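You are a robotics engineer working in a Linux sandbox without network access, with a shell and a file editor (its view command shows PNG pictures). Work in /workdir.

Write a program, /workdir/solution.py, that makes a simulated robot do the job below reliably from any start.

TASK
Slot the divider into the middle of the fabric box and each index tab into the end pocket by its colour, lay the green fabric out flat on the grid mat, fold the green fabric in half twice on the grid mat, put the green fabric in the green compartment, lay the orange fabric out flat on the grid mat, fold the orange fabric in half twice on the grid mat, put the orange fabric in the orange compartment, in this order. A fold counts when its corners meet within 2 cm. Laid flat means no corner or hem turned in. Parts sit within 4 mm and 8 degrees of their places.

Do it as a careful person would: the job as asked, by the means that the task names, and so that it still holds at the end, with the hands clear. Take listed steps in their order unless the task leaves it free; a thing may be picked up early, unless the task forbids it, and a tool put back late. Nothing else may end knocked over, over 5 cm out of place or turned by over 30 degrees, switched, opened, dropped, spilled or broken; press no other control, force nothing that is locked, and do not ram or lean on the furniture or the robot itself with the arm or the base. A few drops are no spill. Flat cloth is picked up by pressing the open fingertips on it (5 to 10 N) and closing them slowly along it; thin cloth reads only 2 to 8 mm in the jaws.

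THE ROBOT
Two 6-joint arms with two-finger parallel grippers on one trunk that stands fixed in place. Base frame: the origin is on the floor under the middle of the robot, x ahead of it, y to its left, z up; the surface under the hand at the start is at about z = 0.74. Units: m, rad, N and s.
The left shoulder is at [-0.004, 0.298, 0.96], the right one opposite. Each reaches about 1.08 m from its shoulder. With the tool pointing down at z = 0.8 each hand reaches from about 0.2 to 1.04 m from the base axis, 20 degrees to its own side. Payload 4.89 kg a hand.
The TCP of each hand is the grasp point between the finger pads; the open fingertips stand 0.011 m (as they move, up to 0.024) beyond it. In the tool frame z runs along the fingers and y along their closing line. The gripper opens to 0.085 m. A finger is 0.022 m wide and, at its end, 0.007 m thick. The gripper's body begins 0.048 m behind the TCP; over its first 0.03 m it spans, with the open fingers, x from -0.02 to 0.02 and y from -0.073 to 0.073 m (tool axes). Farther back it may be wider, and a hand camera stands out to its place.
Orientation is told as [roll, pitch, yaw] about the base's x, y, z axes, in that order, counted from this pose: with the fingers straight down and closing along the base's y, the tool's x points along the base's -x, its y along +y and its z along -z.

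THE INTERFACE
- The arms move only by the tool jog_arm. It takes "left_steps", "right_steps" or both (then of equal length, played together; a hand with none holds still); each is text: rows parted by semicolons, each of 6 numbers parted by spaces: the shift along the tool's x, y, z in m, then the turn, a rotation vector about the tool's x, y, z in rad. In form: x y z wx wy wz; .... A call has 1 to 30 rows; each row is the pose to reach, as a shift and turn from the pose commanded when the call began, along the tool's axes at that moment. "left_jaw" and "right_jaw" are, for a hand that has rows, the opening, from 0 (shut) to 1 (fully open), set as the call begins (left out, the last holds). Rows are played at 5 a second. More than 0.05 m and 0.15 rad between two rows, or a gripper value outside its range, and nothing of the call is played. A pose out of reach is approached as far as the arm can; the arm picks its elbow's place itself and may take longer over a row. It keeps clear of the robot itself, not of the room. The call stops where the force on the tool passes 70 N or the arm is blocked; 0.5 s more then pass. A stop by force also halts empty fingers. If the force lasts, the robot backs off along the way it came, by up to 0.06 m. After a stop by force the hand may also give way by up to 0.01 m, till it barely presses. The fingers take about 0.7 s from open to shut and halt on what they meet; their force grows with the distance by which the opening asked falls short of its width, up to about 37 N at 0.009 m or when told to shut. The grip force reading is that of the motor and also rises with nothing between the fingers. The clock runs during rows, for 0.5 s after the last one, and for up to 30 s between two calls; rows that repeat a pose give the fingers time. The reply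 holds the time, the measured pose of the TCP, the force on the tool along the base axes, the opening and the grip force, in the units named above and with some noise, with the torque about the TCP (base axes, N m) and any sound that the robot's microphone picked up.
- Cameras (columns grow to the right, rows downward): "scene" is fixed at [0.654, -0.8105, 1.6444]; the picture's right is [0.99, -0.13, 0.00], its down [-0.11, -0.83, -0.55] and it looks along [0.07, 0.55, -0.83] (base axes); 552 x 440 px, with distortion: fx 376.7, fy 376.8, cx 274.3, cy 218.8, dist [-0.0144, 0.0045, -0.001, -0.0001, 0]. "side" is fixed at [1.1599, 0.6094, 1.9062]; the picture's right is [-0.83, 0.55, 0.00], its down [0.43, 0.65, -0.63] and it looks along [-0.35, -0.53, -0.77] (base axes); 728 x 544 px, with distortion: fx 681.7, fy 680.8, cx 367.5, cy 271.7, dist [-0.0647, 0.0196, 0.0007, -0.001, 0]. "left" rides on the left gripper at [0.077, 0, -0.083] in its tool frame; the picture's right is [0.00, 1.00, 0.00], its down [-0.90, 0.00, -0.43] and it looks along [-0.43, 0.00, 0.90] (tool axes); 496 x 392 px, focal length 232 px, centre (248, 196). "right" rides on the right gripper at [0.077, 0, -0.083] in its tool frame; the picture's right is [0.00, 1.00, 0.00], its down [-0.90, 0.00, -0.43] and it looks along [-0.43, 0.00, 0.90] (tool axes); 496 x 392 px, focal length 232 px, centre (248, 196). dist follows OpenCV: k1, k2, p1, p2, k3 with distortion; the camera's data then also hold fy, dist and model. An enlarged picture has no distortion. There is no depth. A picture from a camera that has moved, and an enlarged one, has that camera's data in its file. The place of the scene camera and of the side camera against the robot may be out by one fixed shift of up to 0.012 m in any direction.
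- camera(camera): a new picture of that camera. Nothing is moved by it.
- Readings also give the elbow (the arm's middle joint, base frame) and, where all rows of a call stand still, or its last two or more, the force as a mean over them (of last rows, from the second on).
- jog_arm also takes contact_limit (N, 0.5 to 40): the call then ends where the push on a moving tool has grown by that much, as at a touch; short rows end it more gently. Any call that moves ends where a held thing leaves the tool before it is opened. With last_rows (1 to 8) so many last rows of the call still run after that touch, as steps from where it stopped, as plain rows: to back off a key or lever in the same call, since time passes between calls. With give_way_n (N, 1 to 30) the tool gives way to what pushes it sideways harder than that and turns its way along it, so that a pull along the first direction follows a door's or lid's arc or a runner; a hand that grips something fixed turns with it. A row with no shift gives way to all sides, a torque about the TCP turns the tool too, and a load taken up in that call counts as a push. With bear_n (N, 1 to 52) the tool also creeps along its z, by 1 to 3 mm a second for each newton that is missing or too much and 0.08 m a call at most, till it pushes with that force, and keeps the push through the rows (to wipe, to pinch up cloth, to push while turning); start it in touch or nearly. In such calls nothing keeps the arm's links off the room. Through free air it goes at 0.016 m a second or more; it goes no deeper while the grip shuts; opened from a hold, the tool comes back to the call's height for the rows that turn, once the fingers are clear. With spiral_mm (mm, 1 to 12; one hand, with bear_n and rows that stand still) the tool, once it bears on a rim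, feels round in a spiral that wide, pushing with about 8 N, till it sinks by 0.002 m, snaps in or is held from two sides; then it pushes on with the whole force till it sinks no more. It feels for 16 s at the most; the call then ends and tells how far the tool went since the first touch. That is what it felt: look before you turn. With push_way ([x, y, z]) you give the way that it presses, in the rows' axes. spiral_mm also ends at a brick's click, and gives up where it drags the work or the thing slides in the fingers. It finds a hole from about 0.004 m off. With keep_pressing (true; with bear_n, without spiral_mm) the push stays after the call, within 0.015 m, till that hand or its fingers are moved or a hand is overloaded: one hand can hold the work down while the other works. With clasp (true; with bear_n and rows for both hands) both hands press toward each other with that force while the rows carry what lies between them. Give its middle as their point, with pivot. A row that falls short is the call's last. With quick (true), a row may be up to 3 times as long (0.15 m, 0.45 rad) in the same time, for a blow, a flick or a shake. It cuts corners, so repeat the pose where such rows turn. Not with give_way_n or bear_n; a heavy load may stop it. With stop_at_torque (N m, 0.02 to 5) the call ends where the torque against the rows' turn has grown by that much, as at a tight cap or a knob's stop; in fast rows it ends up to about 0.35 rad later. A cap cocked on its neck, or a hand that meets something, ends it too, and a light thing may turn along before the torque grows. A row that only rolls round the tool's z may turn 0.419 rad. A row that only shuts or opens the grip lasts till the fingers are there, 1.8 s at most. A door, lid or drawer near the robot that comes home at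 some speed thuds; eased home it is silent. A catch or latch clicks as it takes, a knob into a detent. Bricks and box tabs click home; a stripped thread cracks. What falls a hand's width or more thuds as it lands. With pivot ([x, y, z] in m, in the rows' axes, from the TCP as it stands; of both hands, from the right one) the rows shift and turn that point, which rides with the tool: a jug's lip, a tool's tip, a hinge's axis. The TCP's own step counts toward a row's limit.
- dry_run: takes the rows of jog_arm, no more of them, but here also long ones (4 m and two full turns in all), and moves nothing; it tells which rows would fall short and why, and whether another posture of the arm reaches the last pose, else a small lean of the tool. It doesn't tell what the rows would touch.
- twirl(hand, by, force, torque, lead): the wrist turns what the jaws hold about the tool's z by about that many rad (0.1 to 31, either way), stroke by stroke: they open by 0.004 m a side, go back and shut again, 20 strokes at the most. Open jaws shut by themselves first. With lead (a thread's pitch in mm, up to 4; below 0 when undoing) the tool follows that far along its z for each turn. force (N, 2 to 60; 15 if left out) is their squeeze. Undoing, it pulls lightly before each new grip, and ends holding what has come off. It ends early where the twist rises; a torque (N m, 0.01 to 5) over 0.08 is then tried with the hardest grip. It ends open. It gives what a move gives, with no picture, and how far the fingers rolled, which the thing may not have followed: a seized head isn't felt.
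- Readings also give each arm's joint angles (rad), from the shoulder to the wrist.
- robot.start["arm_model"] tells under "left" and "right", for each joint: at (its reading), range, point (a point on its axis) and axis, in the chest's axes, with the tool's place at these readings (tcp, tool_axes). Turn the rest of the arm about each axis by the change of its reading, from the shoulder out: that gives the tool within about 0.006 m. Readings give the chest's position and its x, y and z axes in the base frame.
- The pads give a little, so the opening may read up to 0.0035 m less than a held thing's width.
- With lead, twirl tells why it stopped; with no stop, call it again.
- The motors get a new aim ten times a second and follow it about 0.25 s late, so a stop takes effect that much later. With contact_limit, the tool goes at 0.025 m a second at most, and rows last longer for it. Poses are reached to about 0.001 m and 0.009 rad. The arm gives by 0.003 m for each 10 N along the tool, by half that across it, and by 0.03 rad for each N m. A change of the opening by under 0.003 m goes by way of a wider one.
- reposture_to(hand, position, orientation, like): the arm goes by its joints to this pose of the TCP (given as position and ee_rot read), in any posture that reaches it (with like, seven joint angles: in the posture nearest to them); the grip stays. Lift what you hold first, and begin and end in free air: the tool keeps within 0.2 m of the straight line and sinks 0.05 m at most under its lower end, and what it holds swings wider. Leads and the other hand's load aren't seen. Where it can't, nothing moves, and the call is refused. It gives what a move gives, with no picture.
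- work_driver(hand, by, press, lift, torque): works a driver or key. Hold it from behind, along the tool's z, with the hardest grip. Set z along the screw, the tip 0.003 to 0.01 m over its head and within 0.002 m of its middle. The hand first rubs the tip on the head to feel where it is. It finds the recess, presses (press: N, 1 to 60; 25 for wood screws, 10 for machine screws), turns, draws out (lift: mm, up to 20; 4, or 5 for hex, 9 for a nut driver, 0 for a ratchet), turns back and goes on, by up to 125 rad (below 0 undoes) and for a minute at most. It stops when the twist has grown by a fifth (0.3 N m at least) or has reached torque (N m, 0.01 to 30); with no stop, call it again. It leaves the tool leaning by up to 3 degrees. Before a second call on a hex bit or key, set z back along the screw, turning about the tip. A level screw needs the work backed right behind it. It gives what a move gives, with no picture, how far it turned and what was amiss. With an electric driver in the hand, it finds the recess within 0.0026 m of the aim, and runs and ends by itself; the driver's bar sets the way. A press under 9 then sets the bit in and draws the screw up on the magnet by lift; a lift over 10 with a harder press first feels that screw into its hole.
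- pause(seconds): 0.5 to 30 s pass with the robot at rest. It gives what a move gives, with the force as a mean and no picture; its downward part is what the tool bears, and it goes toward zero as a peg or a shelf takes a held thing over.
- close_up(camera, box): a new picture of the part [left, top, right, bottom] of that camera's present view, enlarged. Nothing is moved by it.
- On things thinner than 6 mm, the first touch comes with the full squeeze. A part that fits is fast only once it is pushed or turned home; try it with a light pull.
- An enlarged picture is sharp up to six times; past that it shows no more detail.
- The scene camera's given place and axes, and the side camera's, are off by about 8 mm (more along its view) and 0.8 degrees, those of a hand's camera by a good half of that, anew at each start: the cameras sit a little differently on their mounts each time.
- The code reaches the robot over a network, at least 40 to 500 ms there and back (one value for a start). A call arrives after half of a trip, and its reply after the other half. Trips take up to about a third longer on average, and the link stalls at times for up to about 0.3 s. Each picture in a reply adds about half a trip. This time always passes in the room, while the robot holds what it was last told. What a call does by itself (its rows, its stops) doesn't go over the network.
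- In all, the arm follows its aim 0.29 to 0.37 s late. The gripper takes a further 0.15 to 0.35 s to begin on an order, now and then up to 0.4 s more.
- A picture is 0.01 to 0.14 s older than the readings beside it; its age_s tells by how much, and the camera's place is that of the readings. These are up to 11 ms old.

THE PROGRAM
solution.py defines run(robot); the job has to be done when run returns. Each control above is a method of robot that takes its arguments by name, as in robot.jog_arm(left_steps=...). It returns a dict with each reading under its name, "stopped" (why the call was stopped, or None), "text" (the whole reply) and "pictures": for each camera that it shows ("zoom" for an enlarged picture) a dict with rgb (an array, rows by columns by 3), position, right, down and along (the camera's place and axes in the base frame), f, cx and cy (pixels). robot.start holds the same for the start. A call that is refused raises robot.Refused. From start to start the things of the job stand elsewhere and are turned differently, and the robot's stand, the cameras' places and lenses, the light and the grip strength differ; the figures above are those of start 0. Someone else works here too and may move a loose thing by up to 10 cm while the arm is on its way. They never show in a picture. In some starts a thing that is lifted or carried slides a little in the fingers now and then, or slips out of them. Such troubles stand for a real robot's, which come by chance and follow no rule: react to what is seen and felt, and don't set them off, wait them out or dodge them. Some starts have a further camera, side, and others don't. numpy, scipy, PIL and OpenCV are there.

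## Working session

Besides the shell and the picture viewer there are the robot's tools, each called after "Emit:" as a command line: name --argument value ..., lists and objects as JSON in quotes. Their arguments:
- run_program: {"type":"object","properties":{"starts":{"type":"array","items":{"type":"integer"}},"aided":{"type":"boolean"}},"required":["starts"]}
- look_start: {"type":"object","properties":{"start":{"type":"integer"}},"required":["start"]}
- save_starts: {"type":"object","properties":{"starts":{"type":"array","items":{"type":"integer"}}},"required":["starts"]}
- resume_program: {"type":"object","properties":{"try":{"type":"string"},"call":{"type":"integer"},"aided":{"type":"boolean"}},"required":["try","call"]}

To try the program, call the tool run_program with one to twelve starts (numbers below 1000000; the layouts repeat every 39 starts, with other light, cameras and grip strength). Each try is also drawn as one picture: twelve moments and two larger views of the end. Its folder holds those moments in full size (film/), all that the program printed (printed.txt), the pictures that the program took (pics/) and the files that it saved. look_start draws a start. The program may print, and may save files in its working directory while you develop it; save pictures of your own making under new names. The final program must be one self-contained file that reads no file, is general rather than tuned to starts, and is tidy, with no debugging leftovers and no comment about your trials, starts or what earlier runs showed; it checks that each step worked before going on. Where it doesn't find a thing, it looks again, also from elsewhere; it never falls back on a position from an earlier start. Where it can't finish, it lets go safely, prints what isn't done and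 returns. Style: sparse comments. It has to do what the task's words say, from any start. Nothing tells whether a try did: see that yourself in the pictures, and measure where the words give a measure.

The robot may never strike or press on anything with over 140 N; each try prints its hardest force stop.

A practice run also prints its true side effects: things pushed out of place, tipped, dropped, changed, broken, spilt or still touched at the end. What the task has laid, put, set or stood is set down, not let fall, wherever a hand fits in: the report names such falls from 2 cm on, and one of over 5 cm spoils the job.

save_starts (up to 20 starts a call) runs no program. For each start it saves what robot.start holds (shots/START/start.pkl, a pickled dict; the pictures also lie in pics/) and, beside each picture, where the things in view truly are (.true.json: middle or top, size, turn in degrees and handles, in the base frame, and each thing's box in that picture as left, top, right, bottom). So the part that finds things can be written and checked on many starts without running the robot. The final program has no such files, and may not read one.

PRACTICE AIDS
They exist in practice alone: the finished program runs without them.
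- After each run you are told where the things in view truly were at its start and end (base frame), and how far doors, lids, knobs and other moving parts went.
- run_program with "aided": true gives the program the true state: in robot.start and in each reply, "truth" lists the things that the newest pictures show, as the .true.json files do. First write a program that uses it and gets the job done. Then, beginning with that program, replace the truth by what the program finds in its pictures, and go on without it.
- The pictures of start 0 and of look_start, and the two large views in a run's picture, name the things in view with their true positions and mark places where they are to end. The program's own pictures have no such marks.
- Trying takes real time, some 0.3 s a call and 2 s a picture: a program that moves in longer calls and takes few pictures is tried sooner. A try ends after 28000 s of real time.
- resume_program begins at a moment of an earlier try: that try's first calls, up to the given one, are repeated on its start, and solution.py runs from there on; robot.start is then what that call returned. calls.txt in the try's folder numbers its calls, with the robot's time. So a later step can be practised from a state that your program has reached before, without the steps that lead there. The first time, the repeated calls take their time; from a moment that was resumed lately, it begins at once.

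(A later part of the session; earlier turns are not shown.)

```bash
cd /workdir && cat src/20_solids.py
```

```text
# ---------------------------------------------------------------- seeing the box, the divider and the tabs

MATERIALS = ['wood', 'green', 'orange', 'brown']


def likeness(view, material):
    """A picture that is near 1 on a material and falls off on what usually lies round it."""
    if material not in view.known:
        red, blue, bright = view.tones()
        light = np.log((bright + 1) / WHITE)
        view.known[material] = np.clip({
            'wood': lambda: -blue / 0.3,
            'green': lambda: np.minimum(-red, -blue) / 0.3,
            'orange': lambda: (np.minimum(red, -1.2 * blue) + 0.15 * light - 0.1) / 0.3,
            'brown': lambda: np.minimum(1.6 * red + 0.7 * blue - 0.08 * light, -1.2 * blue) / 0.35,
        }[material](), 0, 1.5)
    return view.known[material]


class Shape:
    """A thing made of blocks; each is a material, two opposite corners and how far its top is drawn in along x."""

    def __init__(self, blocks, spacing):
        self.materials = np.array([MATERIALS.index(block[0]) for block in blocks])
        self.bounds = np.array([np.sort(block[1:3], axis=0) for block in blocks])
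        self.low, self.high = self.bounds[:, 0].min(0), self.bounds[:, 1].max(0)
        self.middle = (self.low + self.high) / 2
        self.corners, normals, edges = [], [], []
        for (material, _, _, taper), (low, high) in zip(blocks, self.bounds):
            corners = np.array(list(itertools.product(*zip(low, high))))
            corners[1::2, 0] += taper * np.array([1, 1, -1, -1])
            slope = taper / (high[2] - low[2])
            normals.append([[-1, 0, slope], [1, 0, slope], [0, -1, 0], [0, 1, 0], [0, 0, -1], [0, 0, 1]])
            self.corners.append(corners)
            for start, end in ((corners[i], corners[i + k]) for i in range(8) for k in (1, 2, 4) if not i & k):
                length, along = norm(end - start), unit(end - start)
                inset = min(length / 2, 0.005)
                for s in np.linspace(inset, length - inset, 1 + int((length - 2 * inset) / spacing)):
                    edges.append(np.r_[start + s * along, along, MATERIALS.index(material)])
        self.normals, edges = np.array(normals), np.array(edges)
        self.offsets = np.einsum('bfk,bck->bfc', self.normals, self.corners).max(2)
        self.corners = np.vstack(self.corners)
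        self.points, self.tangents, self.kinds = edges[:, :3], edges[:, 3:6], edges[:, 6].astype(int)

    def cast(self, origin, rays):
        """How far each ray goes till it meets the thing, and the material that it meets."""
        slopes = (rays @ self.normals.reshape(-1, 3).T).reshape((-1,) + self.offsets.shape) + 1e-12
        depths = (self.offsets - self.normals @ origin) / slopes
        enter, leave = np.where(slopes < 0, depths, 0.0).max(2), np.where(slopes > 0, depths, np.inf).min(2)
        enter[enter >= leave] = np.inf
        return enter.min(1), self.materials[enter.argmin(1)]

    def distance(self, points):
        beyond = np.maximum(self.bounds[:, 0] - points[:, None], points[:, None] - self.bounds[:, 1])
        return np.linalg.norm(np.maximum(beyond, 0), axis=2).min(1)


def box_shape():
    blocks = [('wood', (-0.174, -0.09, 0.0), (0.174, 0.09, 0.0055), 0)]
    for k, colour in ((-1, 'green'), (1, 'orange')):
        blocks += [(colour, (0.0102 * k, -0.0827, 0.0), (0.167 * k, 0.0827, 0.0062), 0),
                   ('wood', (0.168 * k, -0.09, 0.0), (0.174 * k, 0.09, 0.05), 0),
                   ('wood', (-0.174, 0.084 * k, 0.0), (0.174, 0.09 * k, 0.05), 0),
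                   ('wood', (0.174 * k, -0.03, 0.019), (0.1835 * k, 0.03, 0.043), 0),
                   ('wood', (-0.008, 0.076 * k, 0.0), (0.008, 0.084 * k, 0.048), 0)]
    return Shape(blocks, 0.005)


BOX = box_shape()
PARTS = {'brown': Shape([('brown', (-0.082, -0.003, 0.0), (0.082, 0.003, 0.044), 0),
                         ('brown', (-0.035, -0.003, 0.044), (0.035, 0.003, 0.066), 0.01)], 0.003),
         **{colour: Shape([(colour, (-0.025, -0.002, 0.0), (0.025, 0.002, 0.056), 0)], 0.002) for colour in ('green', 'orange')}}
RACKS = {name: Shape([('wood', (-shape.high[0] - 0.018, -0.022, -0.006), (shape.high[0] + 0.018, 0.022, 0.016), 0)], 1.0) for name, shape in PARTS.items()}


def hand_shape(opening):
    blocks = [('wood', (-0.038, -0.045, -0.3), (0.038, 0.045, -0.055), 0)]
    for k in (1, -1):
        blocks += [('wood', (-0.012, k * (opening / 2 + 0.0005), -0.02), (0.012, k * (opening / 2 + 0.014), 0.024), 0),
                   ('wood', (-0.02, k * max(opening / 2 - 0.005, 0.004), -0.09), (0.02, k * (0.05 + 0.3 * opening), -0.014), 0)]
    return Shape(blocks, 1.0)


def seen_at(view, pixels, scene):
    """The depth and the material at each pixel for a list of (shape, frame); the material is -1 where none of them is."""
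    rays = view.rays(pixels)
    depths, materials = np.array([shape.cast(frame.local(view.p), rays @ frame.R) for shape, frame in scene]).transpose(1, 0, 2)
    nearest = depths.argmin(0), np.arange(len(rays))
    return depths[nearest], np.where(np.isfinite(depths[nearest]), materials[nearest], -1).astype(int)


def borders(view, shape, frame, others):
    """The edge points at which a thing's material ends in a view, the more telling material at each, and the way into it."""
    points, tangents = frame.place(shape.points), shape.tangents @ frame.R.T
    index = np.flatnonzero(view.inside(view.project(points), 4) & ((points - view.p) @ view.R[:, 2] > 0.03))
    across = np.cross(points[index] - view.p, tangents[index])
    across /= np.linalg.norm(across, axis=1, keepdims=True) + 1e-9
    reach = np.linalg.norm(points[index] - view.p, axis=1)
    (near, first), (far, second) = (seen_at(view, view.project(points[index] + k * across), [(shape, frame)] + others) for k in (2e-4, -2e-4))
    kinds = shape.kinds[index]
    keep = (np.minimum(near, far) > reach - 0.003) & ((first == kinds) != (second == kinds))
    behind = np.where(first == kinds, second, first)
    cues = np.where(np.isin(behind, (1, 2)), behind, kinds)
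    return index[keep], cues[keep], (across * np.where(first == cues, 1, -1)[:, None])[keep]


def fit(views, shape, frame, spread, reaches, others=()):
    """Moves a thing till its edges meet those in the views; also gives the share of them that then do.

    The spread tells how far off it may be: sideways, in height, in tilt and in heading."""
    spread, x = np.repeat(spread, [2, 1, 2, 1]), np.zeros(6)
    pivot = Frame.flat(frame.place(shape.middle), 0.0)
    placed = lambda x: pivot.nudged(x).holding(pivot.relative(frame))

    def misses(x):
        now = placed(x)
        return np.concatenate([((view.project(now.place(points)) - found) * normals).sum(1) / scale for view, scale, points, found, normals in edges])

    for reach in list(reaches) + [0.0]:
        now, edges, sought = placed(x), [], 0
        for view in views:
            index, cues, inward = borders(view, shape, now, list(others))
            for kind in np.unique(cues):
                own = cues == kind
                points, tangents = shape.points[index[own]], shape.tangents[index[own]] @ now.R.T
                scale, image = view.scale(now.place(points.mean(0))), np.sqrt(view.rgb / view.white, dtype=np.float32)
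                if reach:
                    image = np.dstack([np.tanh(1.5 * likeness(view, MATERIALS[kind])), image])
                found, normals, steep = find_edges(view, image, now.place(points), tangents, max(reach, 0.0005) * scale, inward[own] if reach else None)
                keep, sought = steep > (0.003 if reach else 0.08), sought + own.sum()
                edges.append((view, scale + 1000, points[keep], found[keep], normals[keep]))
        if sum(len(edge[2]) for edge in edges) < 12:
            return frame, 0.0
        for _ in range(5):
            miss = misses(x)
            weights = 0.3 / np.hypot(miss, max(reach / 5, 0.0002))
            slopes = np.column_stack([(misses(x + 0.01 * step) - miss) * 100 * weights for step in np.diag(spread)])
            x = x - spread * np.linalg.solve(slopes.T @ slopes + np.eye(6), slopes.T @ (miss * weights) + x / spread)
        if reach:
            share = (np.abs(misses(x)) < 0.0004).sum() / max(sought, 45 * len(views))
    return placed(x), share


def spot_box(views, table):
    """The box's likeliest frames, from the green and orange floors that lie side by side."""
    chart, found = Chart(np.array([0.8, 0.0, table + 0.015]), (0.55, 0.9), 0.004), []
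    for view in views:
        masks = (morph(chart.draw(view, likeness(view, colour)) > 0.7, cv2.MORPH_CLOSE, 2) for colour in ('green', 'orange'))
        for green, orange in itertools.product(*(blobs(morph(mask, cv2.MORPH_OPEN, 6), 300)[:3] for mask in masks)):
            a, b = chart.points[green].mean(0), chart.points[orange].mean(0)
            if abs(norm(b - a) - 0.177) < 0.04:
                found.append((min(green.sum(), orange.sum()), Frame.flat(at_height((a + b) / 2, table), bearing(b - a))))
    return [frame for _, frame in sorted(found, key=lambda option: -option[0])[:3]]


def spot_part(views, name, centre, half):
    """The likeliest frames of a part, standing or lying, by how well its outline covers its colour."""
    shape, found = PARTS[name], []
    images = [cv2.GaussianBlur(np.minimum(likeness(view, name), 1), (0, 0), 0.001 * view.scale(centre)) for view in views]
    grid = np.array(list(itertools.product(*[np.linspace(a - 0.006, b + 0.006, n) for a, b, n in zip(shape.low, shape.high, (int(120 * shape.high[0]) + 5, 1, 8))])))
    grid[:, 1] = 0.0
    gap = shape.distance(grid)
    for stance, height in ((0.0, 0.004), (0.0, 0.03), (np.pi / 2, 0.003)):
        shown = grid[:, 2] > (-1 if stance else 0.018)
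        inside, ring = shown & (gap == 0), shown & (gap > 0.003) & (gap < 0.012)
        points, worth = grid[inside | ring], (inside / inside.sum() - ring / ring.sum())[inside | ring]
        anchor = grid[inside].mean(0)
        chart = Chart(centre + (height + (0 if stance else anchor[2])) * UP, (half, half), 0.004)
        cover = np.mean([chart.draw(view, image) for view, image in zip(views, images)], axis=0)
        cover[morph(cover > 0.45, cv2.MORPH_OPEN, 13)] = 0
        places = chart.points[cover > 0.45][np.argsort(-cover[cover > 0.45])[:1500]]
        options = []
        for yaw in np.arange(0, 2 * np.pi if stance and name == 'brown' else np.pi, np.pi / 16) if len(places) else ():
            R = turn(yaw * UP) @ turn([stance, 0, 0])
            facing = [np.abs((places - view.p) @ R[:, 1]) / np.linalg.norm(places - view.p, axis=1) + 0.1 for view in views]
            scores = [sample(image, view.project(places[:, None] + (points - anchor) @ R.T), 0) @ worth for view, image in zip(views, images)]
            scores = np.average(scores, axis=0, weights=facing)
            options.append((scores.max(), Frame(places[scores.argmax()] - R @ anchor, R)))
        found += [option for i, option in enumerate(options) if option[0] >= max(options[i - 1][0], options[(i + 1) % len(options)][0], 0.3)]
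    return [frame for _, frame in sorted(found, key=lambda option: -option[0])[:4]]


def settled(shape, frame):
    """The frame set exactly upright or flat, if it nearly is."""
    for axis in frame.R.T[1:]:
        if abs(axis[2]) > 0.995:
            R = turn(np.cross(axis, UP * np.sign(axis[2]))) @ frame.R
            return Frame(frame.place(shape.middle) - R @ shape.middle, R)
    return frame
```

```bash
cd /workdir && cat src/35_cell.py && cat src/dev.py
```

```text
# ---------------------------------------------------------------- the table

class Cell:
    """The robot, and what it has seen on the table."""

    def __init__(self, robot):
        self.body = Body(robot)
        self.eyes = Eyes(self.body)
        self.chance = np.random.default_rng(0)
        self.mat = self.box = self.brink = None
        self.parts, self.racks = {}, {}

    def park(self, hand):
        return at_height(self.body.arms[hand].base + [0.44, -0.3 if hand == 'left' else -0.08, 0], TABLE_GUESS + 0.31), TOOL_DOWN

    def viewpoint(self, hand, target, swing, tilt, distance, roll=0.0):
        """The pose from which a hand's camera looks outward and down at a target."""
        ahead = turn(swing * UP) @ self.body.arms[hand].outward(target)
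        return self.eyes.aimed(hand, target, ahead * np.sin(tilt) - UP * np.cos(tilt), distance, turn(roll * UP) @ np.cross(UP, ahead))

    def view_of(self, target, swing, tilt, distance, roll=0.0, size=None):
        """A picture of a target by the right hand, from as near the given direction as it can get."""
        for less, more in ((1.0, 0.0), (0.7, 0.1), (0.4, 0.2), (0.0, 0.3)):
            poses = {'right': self.viewpoint('right', target, swing * less, tilt + more, distance, roll * less), 'left': self.park('left')}
            if self.body.room(poses) > 0.03:
                self.body.travel(poses, dict.fromkeys(HANDS, FULL_OPEN))
                return self.eyes.look('right', size and [target], size)
        raise Trouble('a place is out of sight')

    def touch(self, point):
        """The height of the table at a point, by feel."""
        body, (p, R) = self.body, (at_height(point, TABLE_GUESS + FINGERTIP), leaning(np.cross(UP, self.body.arms['right'].outward(point))))
        body.travel({'right': (p + 0.07 * UP, R)}, {'right': 0.02})
        body.move('right', p + 0.012 * UP, R, 0.12)
        for _ in range(4):
            body.stay(['right'], 7, bear_n=6)
            if body.force('right')[2] > 4:
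                height = body.pose('right')[0][2] - FINGERTIP
                body.move('right', p + 0.07 * UP, R)
                return height
        raise Trouble('the table was not felt')

    def find_mat(self):
        """Finds the mat, and by it the colour casts of the cameras and the seat of the right one."""
        eyes, mat = self.eyes, spot_mat(self.eyes.first.values())
        for y in (0.0, -0.3, 0.2, None):
            if mat:
                break
            if y is None:
                raise Trouble('the mat was not found')
            mat = spot_mat([self.view_of(np.array([0.7, y, TABLE_GUESS]), 0.0, 0.3, 0.5)] + [eyes.look(camera) for camera in eyes.fixed])
        table = self.touch(mat.p)
        note('table %.4f' % table)
        views = [self.view_of(mat.p, 0.0, 0.09, 0.42)]
        mat = spot_mat(views) or mat
        mat.p[2] = table
        eyes.white['right'] = views[0].white = table_white(views[0], mat)
        eyes.white['left'] = table_white(eyes.look('left'), mat)
        if any(eyes.white[hand] is None for hand in HANDS):
            raise Trouble('the table round the mat was not seen')
        views += [self.view_of(mat.p, *way) for way in ((1.05, 0.26, 0.33, -2.45), (-1.2, 0.26, 0.36, 2.6), (0.0, 0.44, 0.34, 2.6))]
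        self.mat, eyes.seats['right'] = calibrate(views, mat)
        self.brink = table_edge(views, self.mat)
        note('mat', self.mat.p, np.degrees(bearing(self.mat.R[:, 0])), eyes.seats['right'], self.brink, eyes.white)

    def overview(self, attempt=0):
        """Two wide views of the table; further attempts look farther round the mat."""
        u, v = ((0.06, -0.03), (0.1, -0.25), (0.08, 0.2), (-0.1, -0.1))[attempt % 4]
        return [self.view_of(self.mat.place([u, v, 0]), swing, 0.5, 0.5) for swing in (0.6, -0.6)]

    def scene(self, but=None, hands=False):
        """The solid things, each as a shape and a frame."""
        things = [(BOX, self.box)] if self.box and but != 'box' else []
        things += [(PARTS[name], frame) for name, frame in self.parts.items() if name != but]
        return things + [(hand_shape(self.body.width(hand)), Frame(*self.body.pose(hand))) for hand in HANDS if hands]

    def spot_box(self, views):
        """Looks for the box in these views, first where it last was; what is in it moves along."""
        for frame in ([self.box] if self.box else []) + spot_box(views, self.mat.p[2]):
            frame, share = fit(views, BOX, frame, (0.02, 0.001, 0.003, 0.05), (0.02, 0.01, 0.005, 0.0025, 0.0015), self.scene('box'))
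            note('box', frame.p, np.degrees(bearing(frame.R[:, 0])).round(1), '%.2f' % share)
            if share > 0.4:
                self.move_box(frame)
                return True
        return False

    def move_box(self, frame):
        for name, part in self.parts.items():
            if self.box and (np.abs(self.box.local(part.p)) < BOX.high + 0.002).all():
                self.parts[name] = frame.holding(self.box.relative(part))
        self.box = frame

    def find_box(self, views=()):
        if not self.spot_box(views) and not any(self.spot_box(self.overview(attempt)) for attempt in (2, 0, 1)):
            raise Trouble('the box was not found')

    def find_heap(self, colour):
        """Roughly where a fabric lies."""
        chart = Chart(self.mat.p + 0.01 * UP, (0.4, 0.65), 0.004, bearing(self.mat.R[:, 0]))
        for attempt in (1, 0, 3):
            for view in self.overview(attempt):
                mask = (chart.draw(view, dyed(view, colour)) > 0.4) & self.free(chart.points)
                for blob in blobs(morph(morph(mask, cv2.MORPH_CLOSE, 3), cv2.MORPH_OPEN, 4), 250):
                    if 0.2 < mask[blob].mean() < 0.97:
                        return chart.points[blob].mean(0)
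        raise Trouble('the %s fabric was not found' % colour)

    def free(self, points):
        """Where a fabric may lie: on the mat's side of the box, and off the rack."""
        free = self.box.local(points)[..., 1] * np.sign(self.box.local(self.mat.p)[1]) > BOX.high[1] + 0.003
        for name, frame in self.racks.items():
            free &= (np.abs(frame.local(points)[..., :2]) > RACKS[name].high[:2]).any(-1)
        return free

    def clear(self, p, R, opening=0.034, but=None):
        """Whether a hand at this pose keeps off the solid things, and with all but its fingers off the table."""
        fingers = [[0, k * (opening / 2 + out), z, r] for k in (1, -1) for out, z, r in ((0.012, -0.03, 0.018), (0.002, -0.006, 0.011), (0.002, 0.009, 0.011))]
        balls = np.vstack([Arm.HAND[1:], [0, 0, -0.15, 0.05], fingers])
        centres, radii = p + balls[:, :3] @ R.T, balls[:, 3]
        if (centres[:-6, 2] - radii[:-6]).min() < self.mat.p[2] + 0.004:
            return False
        things = self.scene(but) + [(RACKS[name], frame) for name, frame in self.racks.items()]
        return all((shape.distance(frame.local(centres)) > radii + 0.002).all() for shape, frame in things)

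import os, pickle, time, sys, traceback
START=int(os.getcwd().split('start')[-1].split('_')[0]) if 'start' in os.getcwd() else 0
np.set_printoptions(precision=4,suppress=True,linewidth=200)
LOG=[]; T0=time.time(); BODY=[]
def note(*a):
    with open('notes.txt','a') as f: print('[%d %.0f #%d]'%(BODY[0].robot._n if BODY else 0,BODY[0].now['time'] if BODY else 0,len(LOG)),*a,file=f)
_init=Body.__init__
TRUTH=[None]
class Spy:
    def __init__(s,r): s.r=r
    def __getattr__(s,k):
        f=getattr(s.r,k)
        if k not in('camera','close_up'): return f
        def g(**a):
            x=f(**a); TRUTH[0]=x.get('truth'); return x
        return g
def init(s,r): _init(s,Spy(r)); BODY[:]=[s]
Body.__init__=init
_look=Eyes.look
def look(self,camera,points=None,margin=0.02,tag=''):
    v=_look(self,camera,points,margin); d=dict(v.__dict__); d['known']={}; f=sys._getframe(1)
    if f.f_code.co_name=='look_down': tag='slant' if np.any(f.f_locals['slant']) else 'survey'
    while f.f_code.co_name in('view_of','<listcomp>','look_down'): f=f.f_back
    LOG.append(dict(truth=TRUTH[0],tag=tag or f.f_code.co_name,cam=camera,view=d,colour=getattr(f.f_locals.get('self'),'colour',None),name=f.f_locals.get('name'),pic=dict(rgb=v.rgb),read={k:x for k,x in self.body.now.items() if k not in('pictures','text')}))
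    v.index=len(LOG)-1
    return v
Eyes.look=look
_fit=fit
def fit(views,shape,frame,spread,reaches,others=()):
    r=_fit(views,shape,frame,spread,reaches,others); nm=lambda s:([k for k in PARTS if PARTS[k] is s]+['box']*(s is BOX)+[s.bounds])[0]
    if views and hasattr(views[-1],'index'): LOG[views[-1].index].setdefault('fits',[]).append(dict(views=[(v.index,v.p,v.R) for v in views],shape=nm(shape),guess=frame.pose,spread=spread,reaches=reaches,others=[(nm(s),f.pose) for s,f in others],got=r[0].pose,share=r[1]))
    return r
def savelog(): pickle.dump(LOG,open('log.pkl','wb'))
def thing(tr,name):
    for t in tr or []:
        if t['name']==name: return t
def mark(x,key='grips'):
    for e in LOG[::-1]:
        if e['tag']=='survey': e[key]=x; break
_play=Body.play
def play(self,paths,jaws=None,**o):
    r=_play(self,paths,jaws,**o)
    for h,pa in paths.items():
        p,R=self.pose(h); dp=norm(p-pa[-1][0]); dr=norm(rotvec(R.T@pa[-1][1]))
        if 'contact_limit' not in o and (r or ((dp>0.008 or dr>0.04) and 'bear_n' not in o)): note('OFF',h,'%.4f %.3f'%(dp,dr),r)
    return r
Body.play=play

CAP=[1e9]
class TimeUp(Exception): pass
def gaps(colour,folds):
    t=thing(TRUTH[0],colour+' fabric')
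    if not t or 'corners' not in t: return None
    c=np.array(t['corners']); D=np.linalg.norm(c[:,None]-c,axis=2)*1000
    if folds==0: return np.array([D[i,(i+1)%4] for i in range(4)]+[D[0,2],D[1,3],(t['top_z']-.74)*1000]).round()
    if folds==1: return np.array(min([D[0,1],D[2,3]],[D[1,2],D[3,0]],key=sum)).round()
    return np.array([D.max(),D[0,1],D[2,3],D[1,2],D[3,0]]).round()
def report(f,c,folds):
    g=gaps(f.colour,folds)
    if folds==3:
        t=thing(TRUTH[0],f.colour+' fabric'); LOG[-1]['floor']=f.floor().pose
        note('STOWED',f.colour,g,t and ((f.floor().local(t['centre'])*1000).round(),(f.floor().local(t['corners']).mean(0)*1000).round(),t['top_z']),c.middle is not None and (f.floor().local(c.middle)*1000).round())
    elif folds: note('FOLD%d'%folds,f.colour,g,(np.r_[c.misfit(*FOLDED[folds]),c.peak()]*1000).round(),c.is_folded(*FOLDED[folds]))
    else: note('cloth %.4f'%c.area,*(((np.r_[c.misfit(SIDE,SIDE),c.peak()]*1000).round(),g,'FLAT'*bool(c.is_flat())) if c.area>.045 else ()))
    mark(folds,'folds')
    if folds==0 and not c.is_flat() and f.body.now['time']>CAP[0]: raise TimeUp()
```

```bash
cd /workdir && cat src/38_fitter.py
```

```text
# ---------------------------------------------------------------- fitting the divider and the tabs

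NAMES = {'brown': 'divider', 'green': 'green index tab', 'orange': 'orange index tab'}
SEATS = {'brown': (0.0, 0.0, 0.006), 'green': (-0.1775, 0.0, 0.022), 'orange': (0.1775, 0.0, 0.022)}
RIM = 0.05
Hold = collections.namedtuple('Hold', 'frame width flat')


def hold(fingers, closing, tip, width, flat=False):
    """The tool's frame in a part's frame, with the fingertips at a point; 'flat' is for a part that lies."""
    R = tool_frame(fingers, closing)
    return Hold(Frame(tip - np.interp(width, [0.02, 0.036, 0.052], [FINGERTIP, 0.0235, 0.021]) * R[:, 2], R), width, flat)


def holds(name):
    """The holds in which a part can be slotted in, the most upright first."""
    width, thick, top = PARTS[name].high * [2, 2, 1]
    leans = [(np.sin(lean), np.cos(lean)) for lean in np.radians(np.arange(0, 51, 5))]
    by_faces = [hold([k * s, 0, -c], [0, side, 0], [0.012 * k * s, 0, top - 0.021 + 0.011 * s], thick)
                for s, c in leans[:8] for k in ((1, -1) if s else (1,)) for side in (1, -1)]
    if name == 'brown':
        return by_faces
    by_edges = [hold([0, s, -c], [-1, 0, 0], [0, min(0.012 * s, 0.004), top - 0.018 + 0.011 * s], width) for s, c in leans]
    return by_edges + by_faces + [hold([0, 1, -1], [-1, 0, 0], [0, -0.0058, top - 0.017], width, True)]


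HOLDS = {name: holds(name) for name in PARTS}
ACROSS = [hold([0, 1, 0], [0, 0, side], [0.058 * k, 0.003, 0.022], 0.044, True) for k in (1, -1) for side in (1, -1)]


def alike(name, frame):
    """The frames in which a part looks the same."""
    frames = [frame] if name == 'brown' else [frame, frame.nudged([0, 0, PARTS[name].high[2], np.pi, 0, 0])]
    return [Frame(frame.p, R) for frame in frames for R in (frame.R, flipped(frame.R))]


class Fitter:
    """Takes the divider and the tabs to their seats in the box."""

    def __init__(self, cell):
        self.cell, self.body, self.eyes = cell, cell.body, cell.eyes
        self.racked, self.drawn = set(PARTS), np.zeros(2)
        self.held = None

    def tool(self, hand):
        return Frame(*self.body.pose(hand))

    def seats(self, name):
        return alike(name, self.cell.box.holding(Frame.flat(SEATS[name], np.pi / 2)))[:2]

    def is_seated(self, name):
        middle = PARTS[name].middle
        return any(norm(seat.place(middle) - frame.place(middle)) < 0.005 and norm(rotvec(seat.R.T @ frame.R)) < 0.14
                   for seat in self.seats(name) for frame in alike(name, self.cell.parts[name]))

    def refit(self, views, name, frame, spread):
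        """A resting part's frame, and how sure that is."""
        others = self.cell.scene(name, hands=len(views) == 1) + [(RACKS[name], frame)] * int(name in self.racked and frame.R[2, 2] > 0.9)
        frame, share = fit(views, PARTS[name], frame, spread, np.geomspace(max(spread[0], 0.003), 0.001, 4), others)
        return settled(PARTS[name], frame), share

    def record(self, name, frame):
        """Notes where a part is; while it is in the rack, the rack's empty slots move along."""
        racks = self.cell.racks
        self.cell.parts[name] = frame
        if name in self.racked:
            if name in racks and name == min(self.racked):
                frame = max(alike(name, frame)[:2], key=lambda frame: frame.R[:, 0] @ racks[name].R[:, 0])
                racks.update({slot: frame.holding(racks[name].relative(racks[slot])) for slot in set(racks) - self.racked})
            racks[name] = frame

    def inspect(self, name, near):
        """Looks at a place from two sides; notes the part, and its neighbours in the rack, if it is there."""
        near = at_height(near, self.cell.mat.p[2])
        views = [self.cell.view_of(near + 0.025 * UP, swing, 0.75, 0.3, size=0.13) for swing in (0.6, -0.6)]
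        found = set()
        for part in [name] + sorted(self.racked - {name}) * (name in self.racked):
            guesses = spot_part(views, part, near, 0.16) + [seat for seat in self.seats(part)[:1] if norm(seat.p - near) < 0.1]
            fits = [self.refit(views, part, frame, (0.008, 0.006, 0.1, 0.15)) for frame in guesses]
            frame, share = max(fits, key=lambda option: option[1], default=(None, 0.0))
            note('inspect', part, [round(s, 2) for _, s in fits], frame and (frame.place(PARTS[part].middle), np.degrees(bearing(frame.R[:, 0])).round(1), frame.R[2].round(2)))
            if share > 0.55:
                self.record(part, frame)
                found.add(part)
        return name in found

    def locate(self, name, views=()):
        cell, tried = self.cell, []
        if name in cell.parts and self.inspect(name, cell.parts.pop(name).p):
            return
        for attempt in range(4):
            views = views if views and not attempt else cell.overview(attempt)
            for frame in spot_part(views, name, cell.mat.p, 0.5)[:3]:
                near = frame.place(PARTS[name].middle)
                if all(norm(near - place) > 0.07 for place in tried):
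                    tried.append(near)
                    if self.inspect(name, near):
                        return
        raise Trouble('the %s was not found' % NAMES[name])

    def reaches(self, hand, tool, rise, spare=0.004):
        arm = self.body.arms[hand]
        return all(arm.solve(tool.p + spare * arm.outward(tool.p) + z * UP, tool.R) is not None for z in (0.0, rise))

    def ways_to_take(self, hand, name, options, rise=0.025):
        for way, start in itertools.product(options, alike(name, self.cell.parts[name])):
            tool, lies = start.holding(way.frame), abs(start.R[2, 1]) > 0.7
            if way.flat == lies and tool.R[2, 2] < -0.5 and self.reaches(hand, tool, rise) and self.cell.clear(*tool.pose, way.width + 0.022, name):
                yield start, way

    def seat_for(self, hand, name, grip, like):
        """Of a part's two seats, the one in reach that takes the least turning; None if neither is in reach."""
        for seat in sorted(self.seats(name), key=lambda seat: -seat.R[:, 0] @ like.R[:, 0]):
            if self.reaches(hand, seat.holding(grip), RIM + 0.004 - SEATS[name][2]):
                return seat
        return None

    def take(self, hand, name, start, way):
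        """Looks once more from close by, then grips the part; gives the tool's frame in the part's."""
        body, tool = self.body, start.holding(way.frame)
        above = tool.p - 0.045 * tool.R[:, 2] + 0.025 * UP
        above = body.in_reach(hand, at_height(above, max(above[2], self.cell.mat.p[2] + 0.115)), tool.R)
        body.travel({hand: above, other(hand): self.cell.park(other(hand))}, {hand: way.width + 0.022})
        seen, share = self.refit([self.eyes.look(hand, start.place(PARTS[name].corners), 0.03)], name, start, (0.0015, 0.0005, 0.005, 0.02))
        note('last look', name, (1000 * start.local(seen.p)).round(1), '%.2f' % share)
        if share < 0.4:
            raise Trouble('the %s is no longer where it was' % NAMES[name])
        tool = seen.holding(way.frame)
        if way.flat:
            tool.p[2] += 0.002
        body.move(hand, tool.p - 0.032 * tool.R[:, 2], tool.R, 0.12)
        if body.move(hand, *tool.pose, 0.025, contact_limit=8):
            body.move(hand, *above, 0.1)
            raise Trouble('something is in the way of the fingers at the %s' % NAMES[name])
        body.settle(hand, *tool.pose)
        self.held = hand, name, way.width
        pressing = {'bear_n': 3} if way.flat else {}
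        if way.flat:
            body.stay([hand], 4, **pressing)
        body.stay([hand], 5, 0.0, **pressing)
        note('gripped', body.width(hand), body.force(hand), np.degrees(np.arccos(min(-tool.R[2, 2], 1))).round())
        self.check_hold()
        return seen.relative(self.tool(hand))

    def check_hold(self):
        hand, name, width = self.held
        if not max(width - 0.007, 0.001) < self.body.width(hand) < width + 0.004:
            raise Trouble('the %s is not in the fingers' % NAMES[name])

    def carry(self, route, speed=0.15):
        stopped = self.body.sweep({self.held[0]: route}, speed)
        self.cell.parts[self.held[1]] = Frame(self.tool(self.held[0]).p, np.eye(3))
        self.check_hold()
        if stopped:
            raise Trouble(stopped)

    def lift(self):
        """Draws the part straight up, then over its neighbours."""
        hand, name, _ = self.held
        p, R = self.body.pose(hand)
        self.racked.discard(name)
        self.carry([(p + 0.022 * UP, R)], 0.06)
        self.carry([self.body.in_reach(hand, p + 0.08 * UP, R)])

    def release(self):
        (hand, _, width), self.held = self.held, None
        self.body.stay([hand], 5, max(width, self.body.width(hand)) + 0.016)
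        p, R = self.body.pose(hand)
        self.body.sweep({hand: [(p - 0.03 * R[:, 2], R), self.body.in_reach(hand, p - 0.045 * R[:, 2] + 0.03 * UP, R)]}, 0.12)

    def set_down(self):
        """Lowers whatever is still held onto the mat and opens the fingers."""
        if self.held:
            body, (hand, name, _) = self.body, self.held
            p, R = body.pose(hand)
            if name not in self.racked and body.width(hand) > 0.001:
                over = self.cell.mat.place([0, 0.05, 0.11])
                body.move(hand, *body.in_reach(hand, at_height(p, max(p[2], over[2] + 0.04)), R))
                body.travel({hand: (over, R), other(hand): self.cell.park(other(hand))})
                body.move(hand, over - 0.1 * UP, R, 0.025, contact_limit=4)
                self.cell.parts[name] = Frame(over, R)
            self.release()

    def watch_from(self, hand, pose, target):
        """Where the free hand's camera sees the target crosswise to the view of the hand that holds it."""
        watcher, options = other(hand), []
        sight = level(target - Frame(*pose).holding(self.eyes.mounts[hand]).p)
        for swing, tilt in itertools.product(np.arange(-1.8, 1.9, 0.2), (0.9, 1.05)):
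            view = self.cell.viewpoint(watcher, target, swing, tilt, 0.33)
            if self.body.room({hand: pose, watcher: view}) > 0.05:
                across = abs(np.cross(level(view[1][:, 2]), sight)[2])
                options.append((min(across, 0.85) - 0.05 * abs(swing) - 0.1 * tilt, view))
        if not options:
            raise Trouble('the box is out of sight')
        return max(options, key=lambda option: option[0])[1]

    def gauge(self, hand, name, guess):
        """A part's frame against the box, from both hands' cameras; None if the box is no longer there."""
        cell, shape, views = self.cell, PARTS[name], []
        around = np.vstack([guess.place(shape.corners), self.seats(name)[0].place(shape.corners)])
        others = cell.scene(name, hands=True)[1:]
        for camera in (hand, other(hand)):
            view = self.eyes.look(camera, around, 0.03 if name == 'brown' else 0.07)
            box, share = fit([view], BOX, cell.box, (0.004, 0.002, 0.006, 0.012), (0.008, 0.004, 0.002, 0.001), others + [(shape, guess)])
            note('register', camera, (1000 * cell.box.local(box.p)).round(1), '%.2f' % share)
            if share < 0.35:
                return None
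            if camera == hand:
                cell.move_box(box)
            view.move_to(cell.box.holding(box.relative(view)))
            views.append(view)
        for reach in (0.006, 0.02):
            frame, share = fit(views, shape, guess, (reach, reach, 10 * reach, 0.03), (reach, 0.6 * reach, 0.002, 0.001), others + [(BOX, cell.box)])
            note('gauge', (1000 * guess.local(frame.p)).round(1), np.degrees(rotvec(guess.R.T @ frame.R)).round(1), (1000 * cell.box.local(frame.p)).round(1), '%.2f' % share)
            if share > 0.5:
                return frame
        raise Trouble('the %s is not where it was expected' % NAMES[name])

    def hover(self, hand, name, grip):
        """Carries the part across the mat to just over its seat, with the other hand watching."""
        body, here = self.body, self.tool(hand)
        seat = self.seat_for(hand, name, grip, here.holding(grip.inverse()))
        if seat is None:
            raise Trouble('the seat of the %s is out of reach' % NAMES[name])
        over = raised(seat.holding(grip).pose, RIM - SEATS[name][2])
        body.travel({other(hand): self.watch_from(hand, over, seat.p + 0.04 * UP)})
        p, R = raised(over, 0.045)
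        self.carry([body.in_reach(hand, p, R), body.in_reach(hand, p - 0.027 * UP, R)])

    def lower(self, hand, tool, height, outward):
        """Lowers the part from a height over its seat till it meets something; gives the height that is left.

        A tab passes outside the wall's top, then follows the wall into its pocket."""
        way = [(np.interp(z, [0.006, 0.008, 0.018, 0.022], [0.002, -0.0008, -0.0008, 0.0]), height - z)
               for z in np.r_[0.002, 0.004, 0.006, 0.007, np.arange(0.008, 0.0161, 0.002), np.linspace(0.019, height - 0.0005, int(height / 0.003) - 5)]]
        self.body.settle(hand, tool.p + 0.002 * outward + height * UP, tool.R)
        left = height
        for limit in (5, 9):
            stopped = self.body.play({hand: [(tool.p + aside * outward + z * UP, tool.R) for aside, z in way if z < left]}, contact_limit=limit)
            left = self.body.pose(hand)[0][2] - tool.p[2]
            note('lower', (1000 * (self.body.pose(hand)[0] - tool.p) @ self.cell.box.R).round(1), self.body.force(hand), stopped and stopped[:160])
            self.check_hold()
            if left < 0.005:
                break
        return left

    def insert(self, hand, name, grip):
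        body, cell, height = self.body, self.cell, RIM + 0.003 - SEATS[name][2]
        self.hover(hand, name, grip)
        for attempt in range(7):
            part = self.gauge(hand, name, self.tool(hand).holding(grip.inverse()))
            self.check_hold()
            if part is None:
                if not cell.spot_box([self.eyes.look(other(hand))]):
                    raise Trouble('the box is no longer where it was')
                self.carry([body.in_reach(hand, *raised(body.pose(hand), 0.04))])
                self.hover(hand, name, grip)
                continue
            grip = part.relative(self.tool(hand))
            seat = max(self.seats(name), key=lambda seat: seat.R[:, 0] @ part.R[:, 0])
            tool = seat.nudged(np.r_[cell.chance.uniform(-0.001, 0.001, 2) * (attempt > 1), 0, 0, 0, 0]).holding(grip)
            if not self.reaches(hand, tool, height, -0.004):
                raise Trouble('the seat of the %s is out of reach' % NAMES[name])
            if self.lower(hand, tool, height, np.sign(SEATS[name][0]) * cell.box.R[:, 0]) < 0.012:
                self.release()
                cell.parts[name] = seat
                cell.parts[name] = self.gauge(hand, name, seat) or Frame(tool.p, seat.R)
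                return
            self.carry([raised(body.pose(hand), height + 0.004 - body.pose(hand)[0][2] + tool.p[2])], 0.06)
        raise Trouble('the %s does not go into its seat' % NAMES[name])

    def meeting(self, name, way):
        """A frame over the mat in which the left hand can take the part from the right, and its hold."""
        for yaw, tilt, k, second in itertools.product((0.0, 0.3, -0.3), (0.8, 0.6, 1.0), (1, -1), HOLDS[name][:2]):
            up, back = (turn(yaw * UP) @ turn([angle, 0, 0]) @ UP for angle in (-tilt, np.pi / 2 - tilt))
            frame = Frame(self.cell.mat.place([-0.05, 0.05 + 0.04 * k, 0.12]), np.column_stack([np.cross(up, back), -back, up]))
            poses = {'right': frame.holding(way.frame).pose, 'left': frame.holding(second.frame).pose}
            if self.body.room(poses) > -0.004 and self.seat_for('left', name, second.frame, frame):
                return frame, second
        return None

    def hand_over(self, name, grip, frame, way):
        body, tool = self.body, frame.holding(way.frame)
        body.travel({'right': frame.holding(grip).pose, 'left': (tool.p - 0.08 * tool.R[:, 2], tool.R)}, {'left': 0.03})
        body.settle('right', *frame.holding(grip).pose)
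        self.check_hold()
        seen, share = fit([self.eyes.look('left', frame.place(PARTS[name].corners), 0.03)], PARTS[name], frame, (0.004, 0.004, 0.03, 0.03),
                          (0.008, 0.004, 0.002), self.cell.scene(name, hands=True)[-2:])
        note('meeting', (1000 * frame.local(seen.p)).round(1), '%.2f' % share)
        tool = (seen if share > 0.4 else frame).holding(way.frame)
        body.move('left', tool.p - 0.035 * tool.R[:, 2], tool.R, 0.1)
        blocked = body.move('left', *tool.pose, 0.025, contact_limit=5)
        if not blocked:
            body.stay(['left'], 5, 0.0)
        note('handed', blocked, body.width('left'), body.force('left'))
        if blocked or abs(body.width('left') - way.width) > 0.004:
            body.move('left', tool.p - 0.08 * tool.R[:, 2], tool.R, 0.05, 0.03)
            raise Trouble('the left hand missed the %s' % NAMES[name])
        self.release()
        self.held = 'left', name, way.width
        body.travel({'right': self.cell.park('right')})
        self.carry([body.in_reach('left', self.cell.mat.place([0, 0.1, 0.15]), self.seat_for('left', name, way.frame, frame).holding(way.frame).R)])
        return way.frame

    def draw_rack(self):
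        """Slides the rack nearer by one of its parts, no more than brings them all into reach."""
        cell = self.cell
        middle = np.mean([frame.p for frame in cell.racks.values()], axis=0)
        out = self.body.arms['right'].outward(middle)
        moves = itertools.product(np.arange(0.008, 0.038 - self.drawn[0], 0.005), np.arange(-0.36, 0.37, 0.06))
        for shift, swing in sorted((move for move in moves if abs(move[1] + self.drawn[1]) < 0.37), key=lambda move: np.hypot(move[0], 0.1 * move[1])):
            move = Frame.flat(middle - shift * out, swing).holding(Frame.flat(-middle, 0.0))
            if all(any(self.reaches('right', move.holding(start).holding(way.frame), 0.025, 0.011) and self.seat_for('right', name, way.frame, start)
                       for way in HOLDS[name] if not way.flat for start in alike(name, cell.parts[name])[:2]) for name in self.racked):
                for name in sorted(self.racked):
                    for start, way in self.ways_to_take('right', name, HOLDS[name], 0.0):
                        note('draw', name, shift, swing)
                        self.take('right', name, start, way)
                        self.drawn += shift, swing
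                        self.body.move('right', *move.holding(self.tool('right')).pose, 0.02, contact_limit=12)
                        self.release()
                        return
        raise Trouble('the rack is out of reach')

    def attempt(self, name):
        for start, way in self.ways_to_take('right', name, HOLDS[name]):
            if self.seat_for('right', name, way.frame, start):
                grip = self.take('right', name, start, way)
                self.lift()
                return self.insert('right', name, grip)
        for start, way in self.ways_to_take('right', name, ACROSS if name == 'brown' else ()):
            if self.meeting(name, way):
                grip = self.take('right', name, start, way)
                self.lift()
                return self.insert('left', name, self.hand_over(name, grip, *self.meeting(name, way)))
        if name not in self.racked:
            raise Trouble('the %s cannot be gripped where it is' % NAMES[name])
        return self.draw_rack()

    def slot(self, name):
        cell, last = self.cell, None
        for attempt in range(7):
            if cell.box is None or isinstance(last, Trouble):
                views = cell.overview()
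                cell.find_box(views)
                self.locate(name, views)
            elif attempt or name not in cell.parts:
                self.locate(name)
            try:
                last = self.is_seated(name) or self.attempt(name)
            except Trouble as trouble:
                note('TROUBLE', trouble)
                last = trouble
                self.set_down()
            if last in (None, True) and self.is_seated(name):
                return
        raise last or Trouble('the %s does not sit in its seat' % NAMES[name])
```

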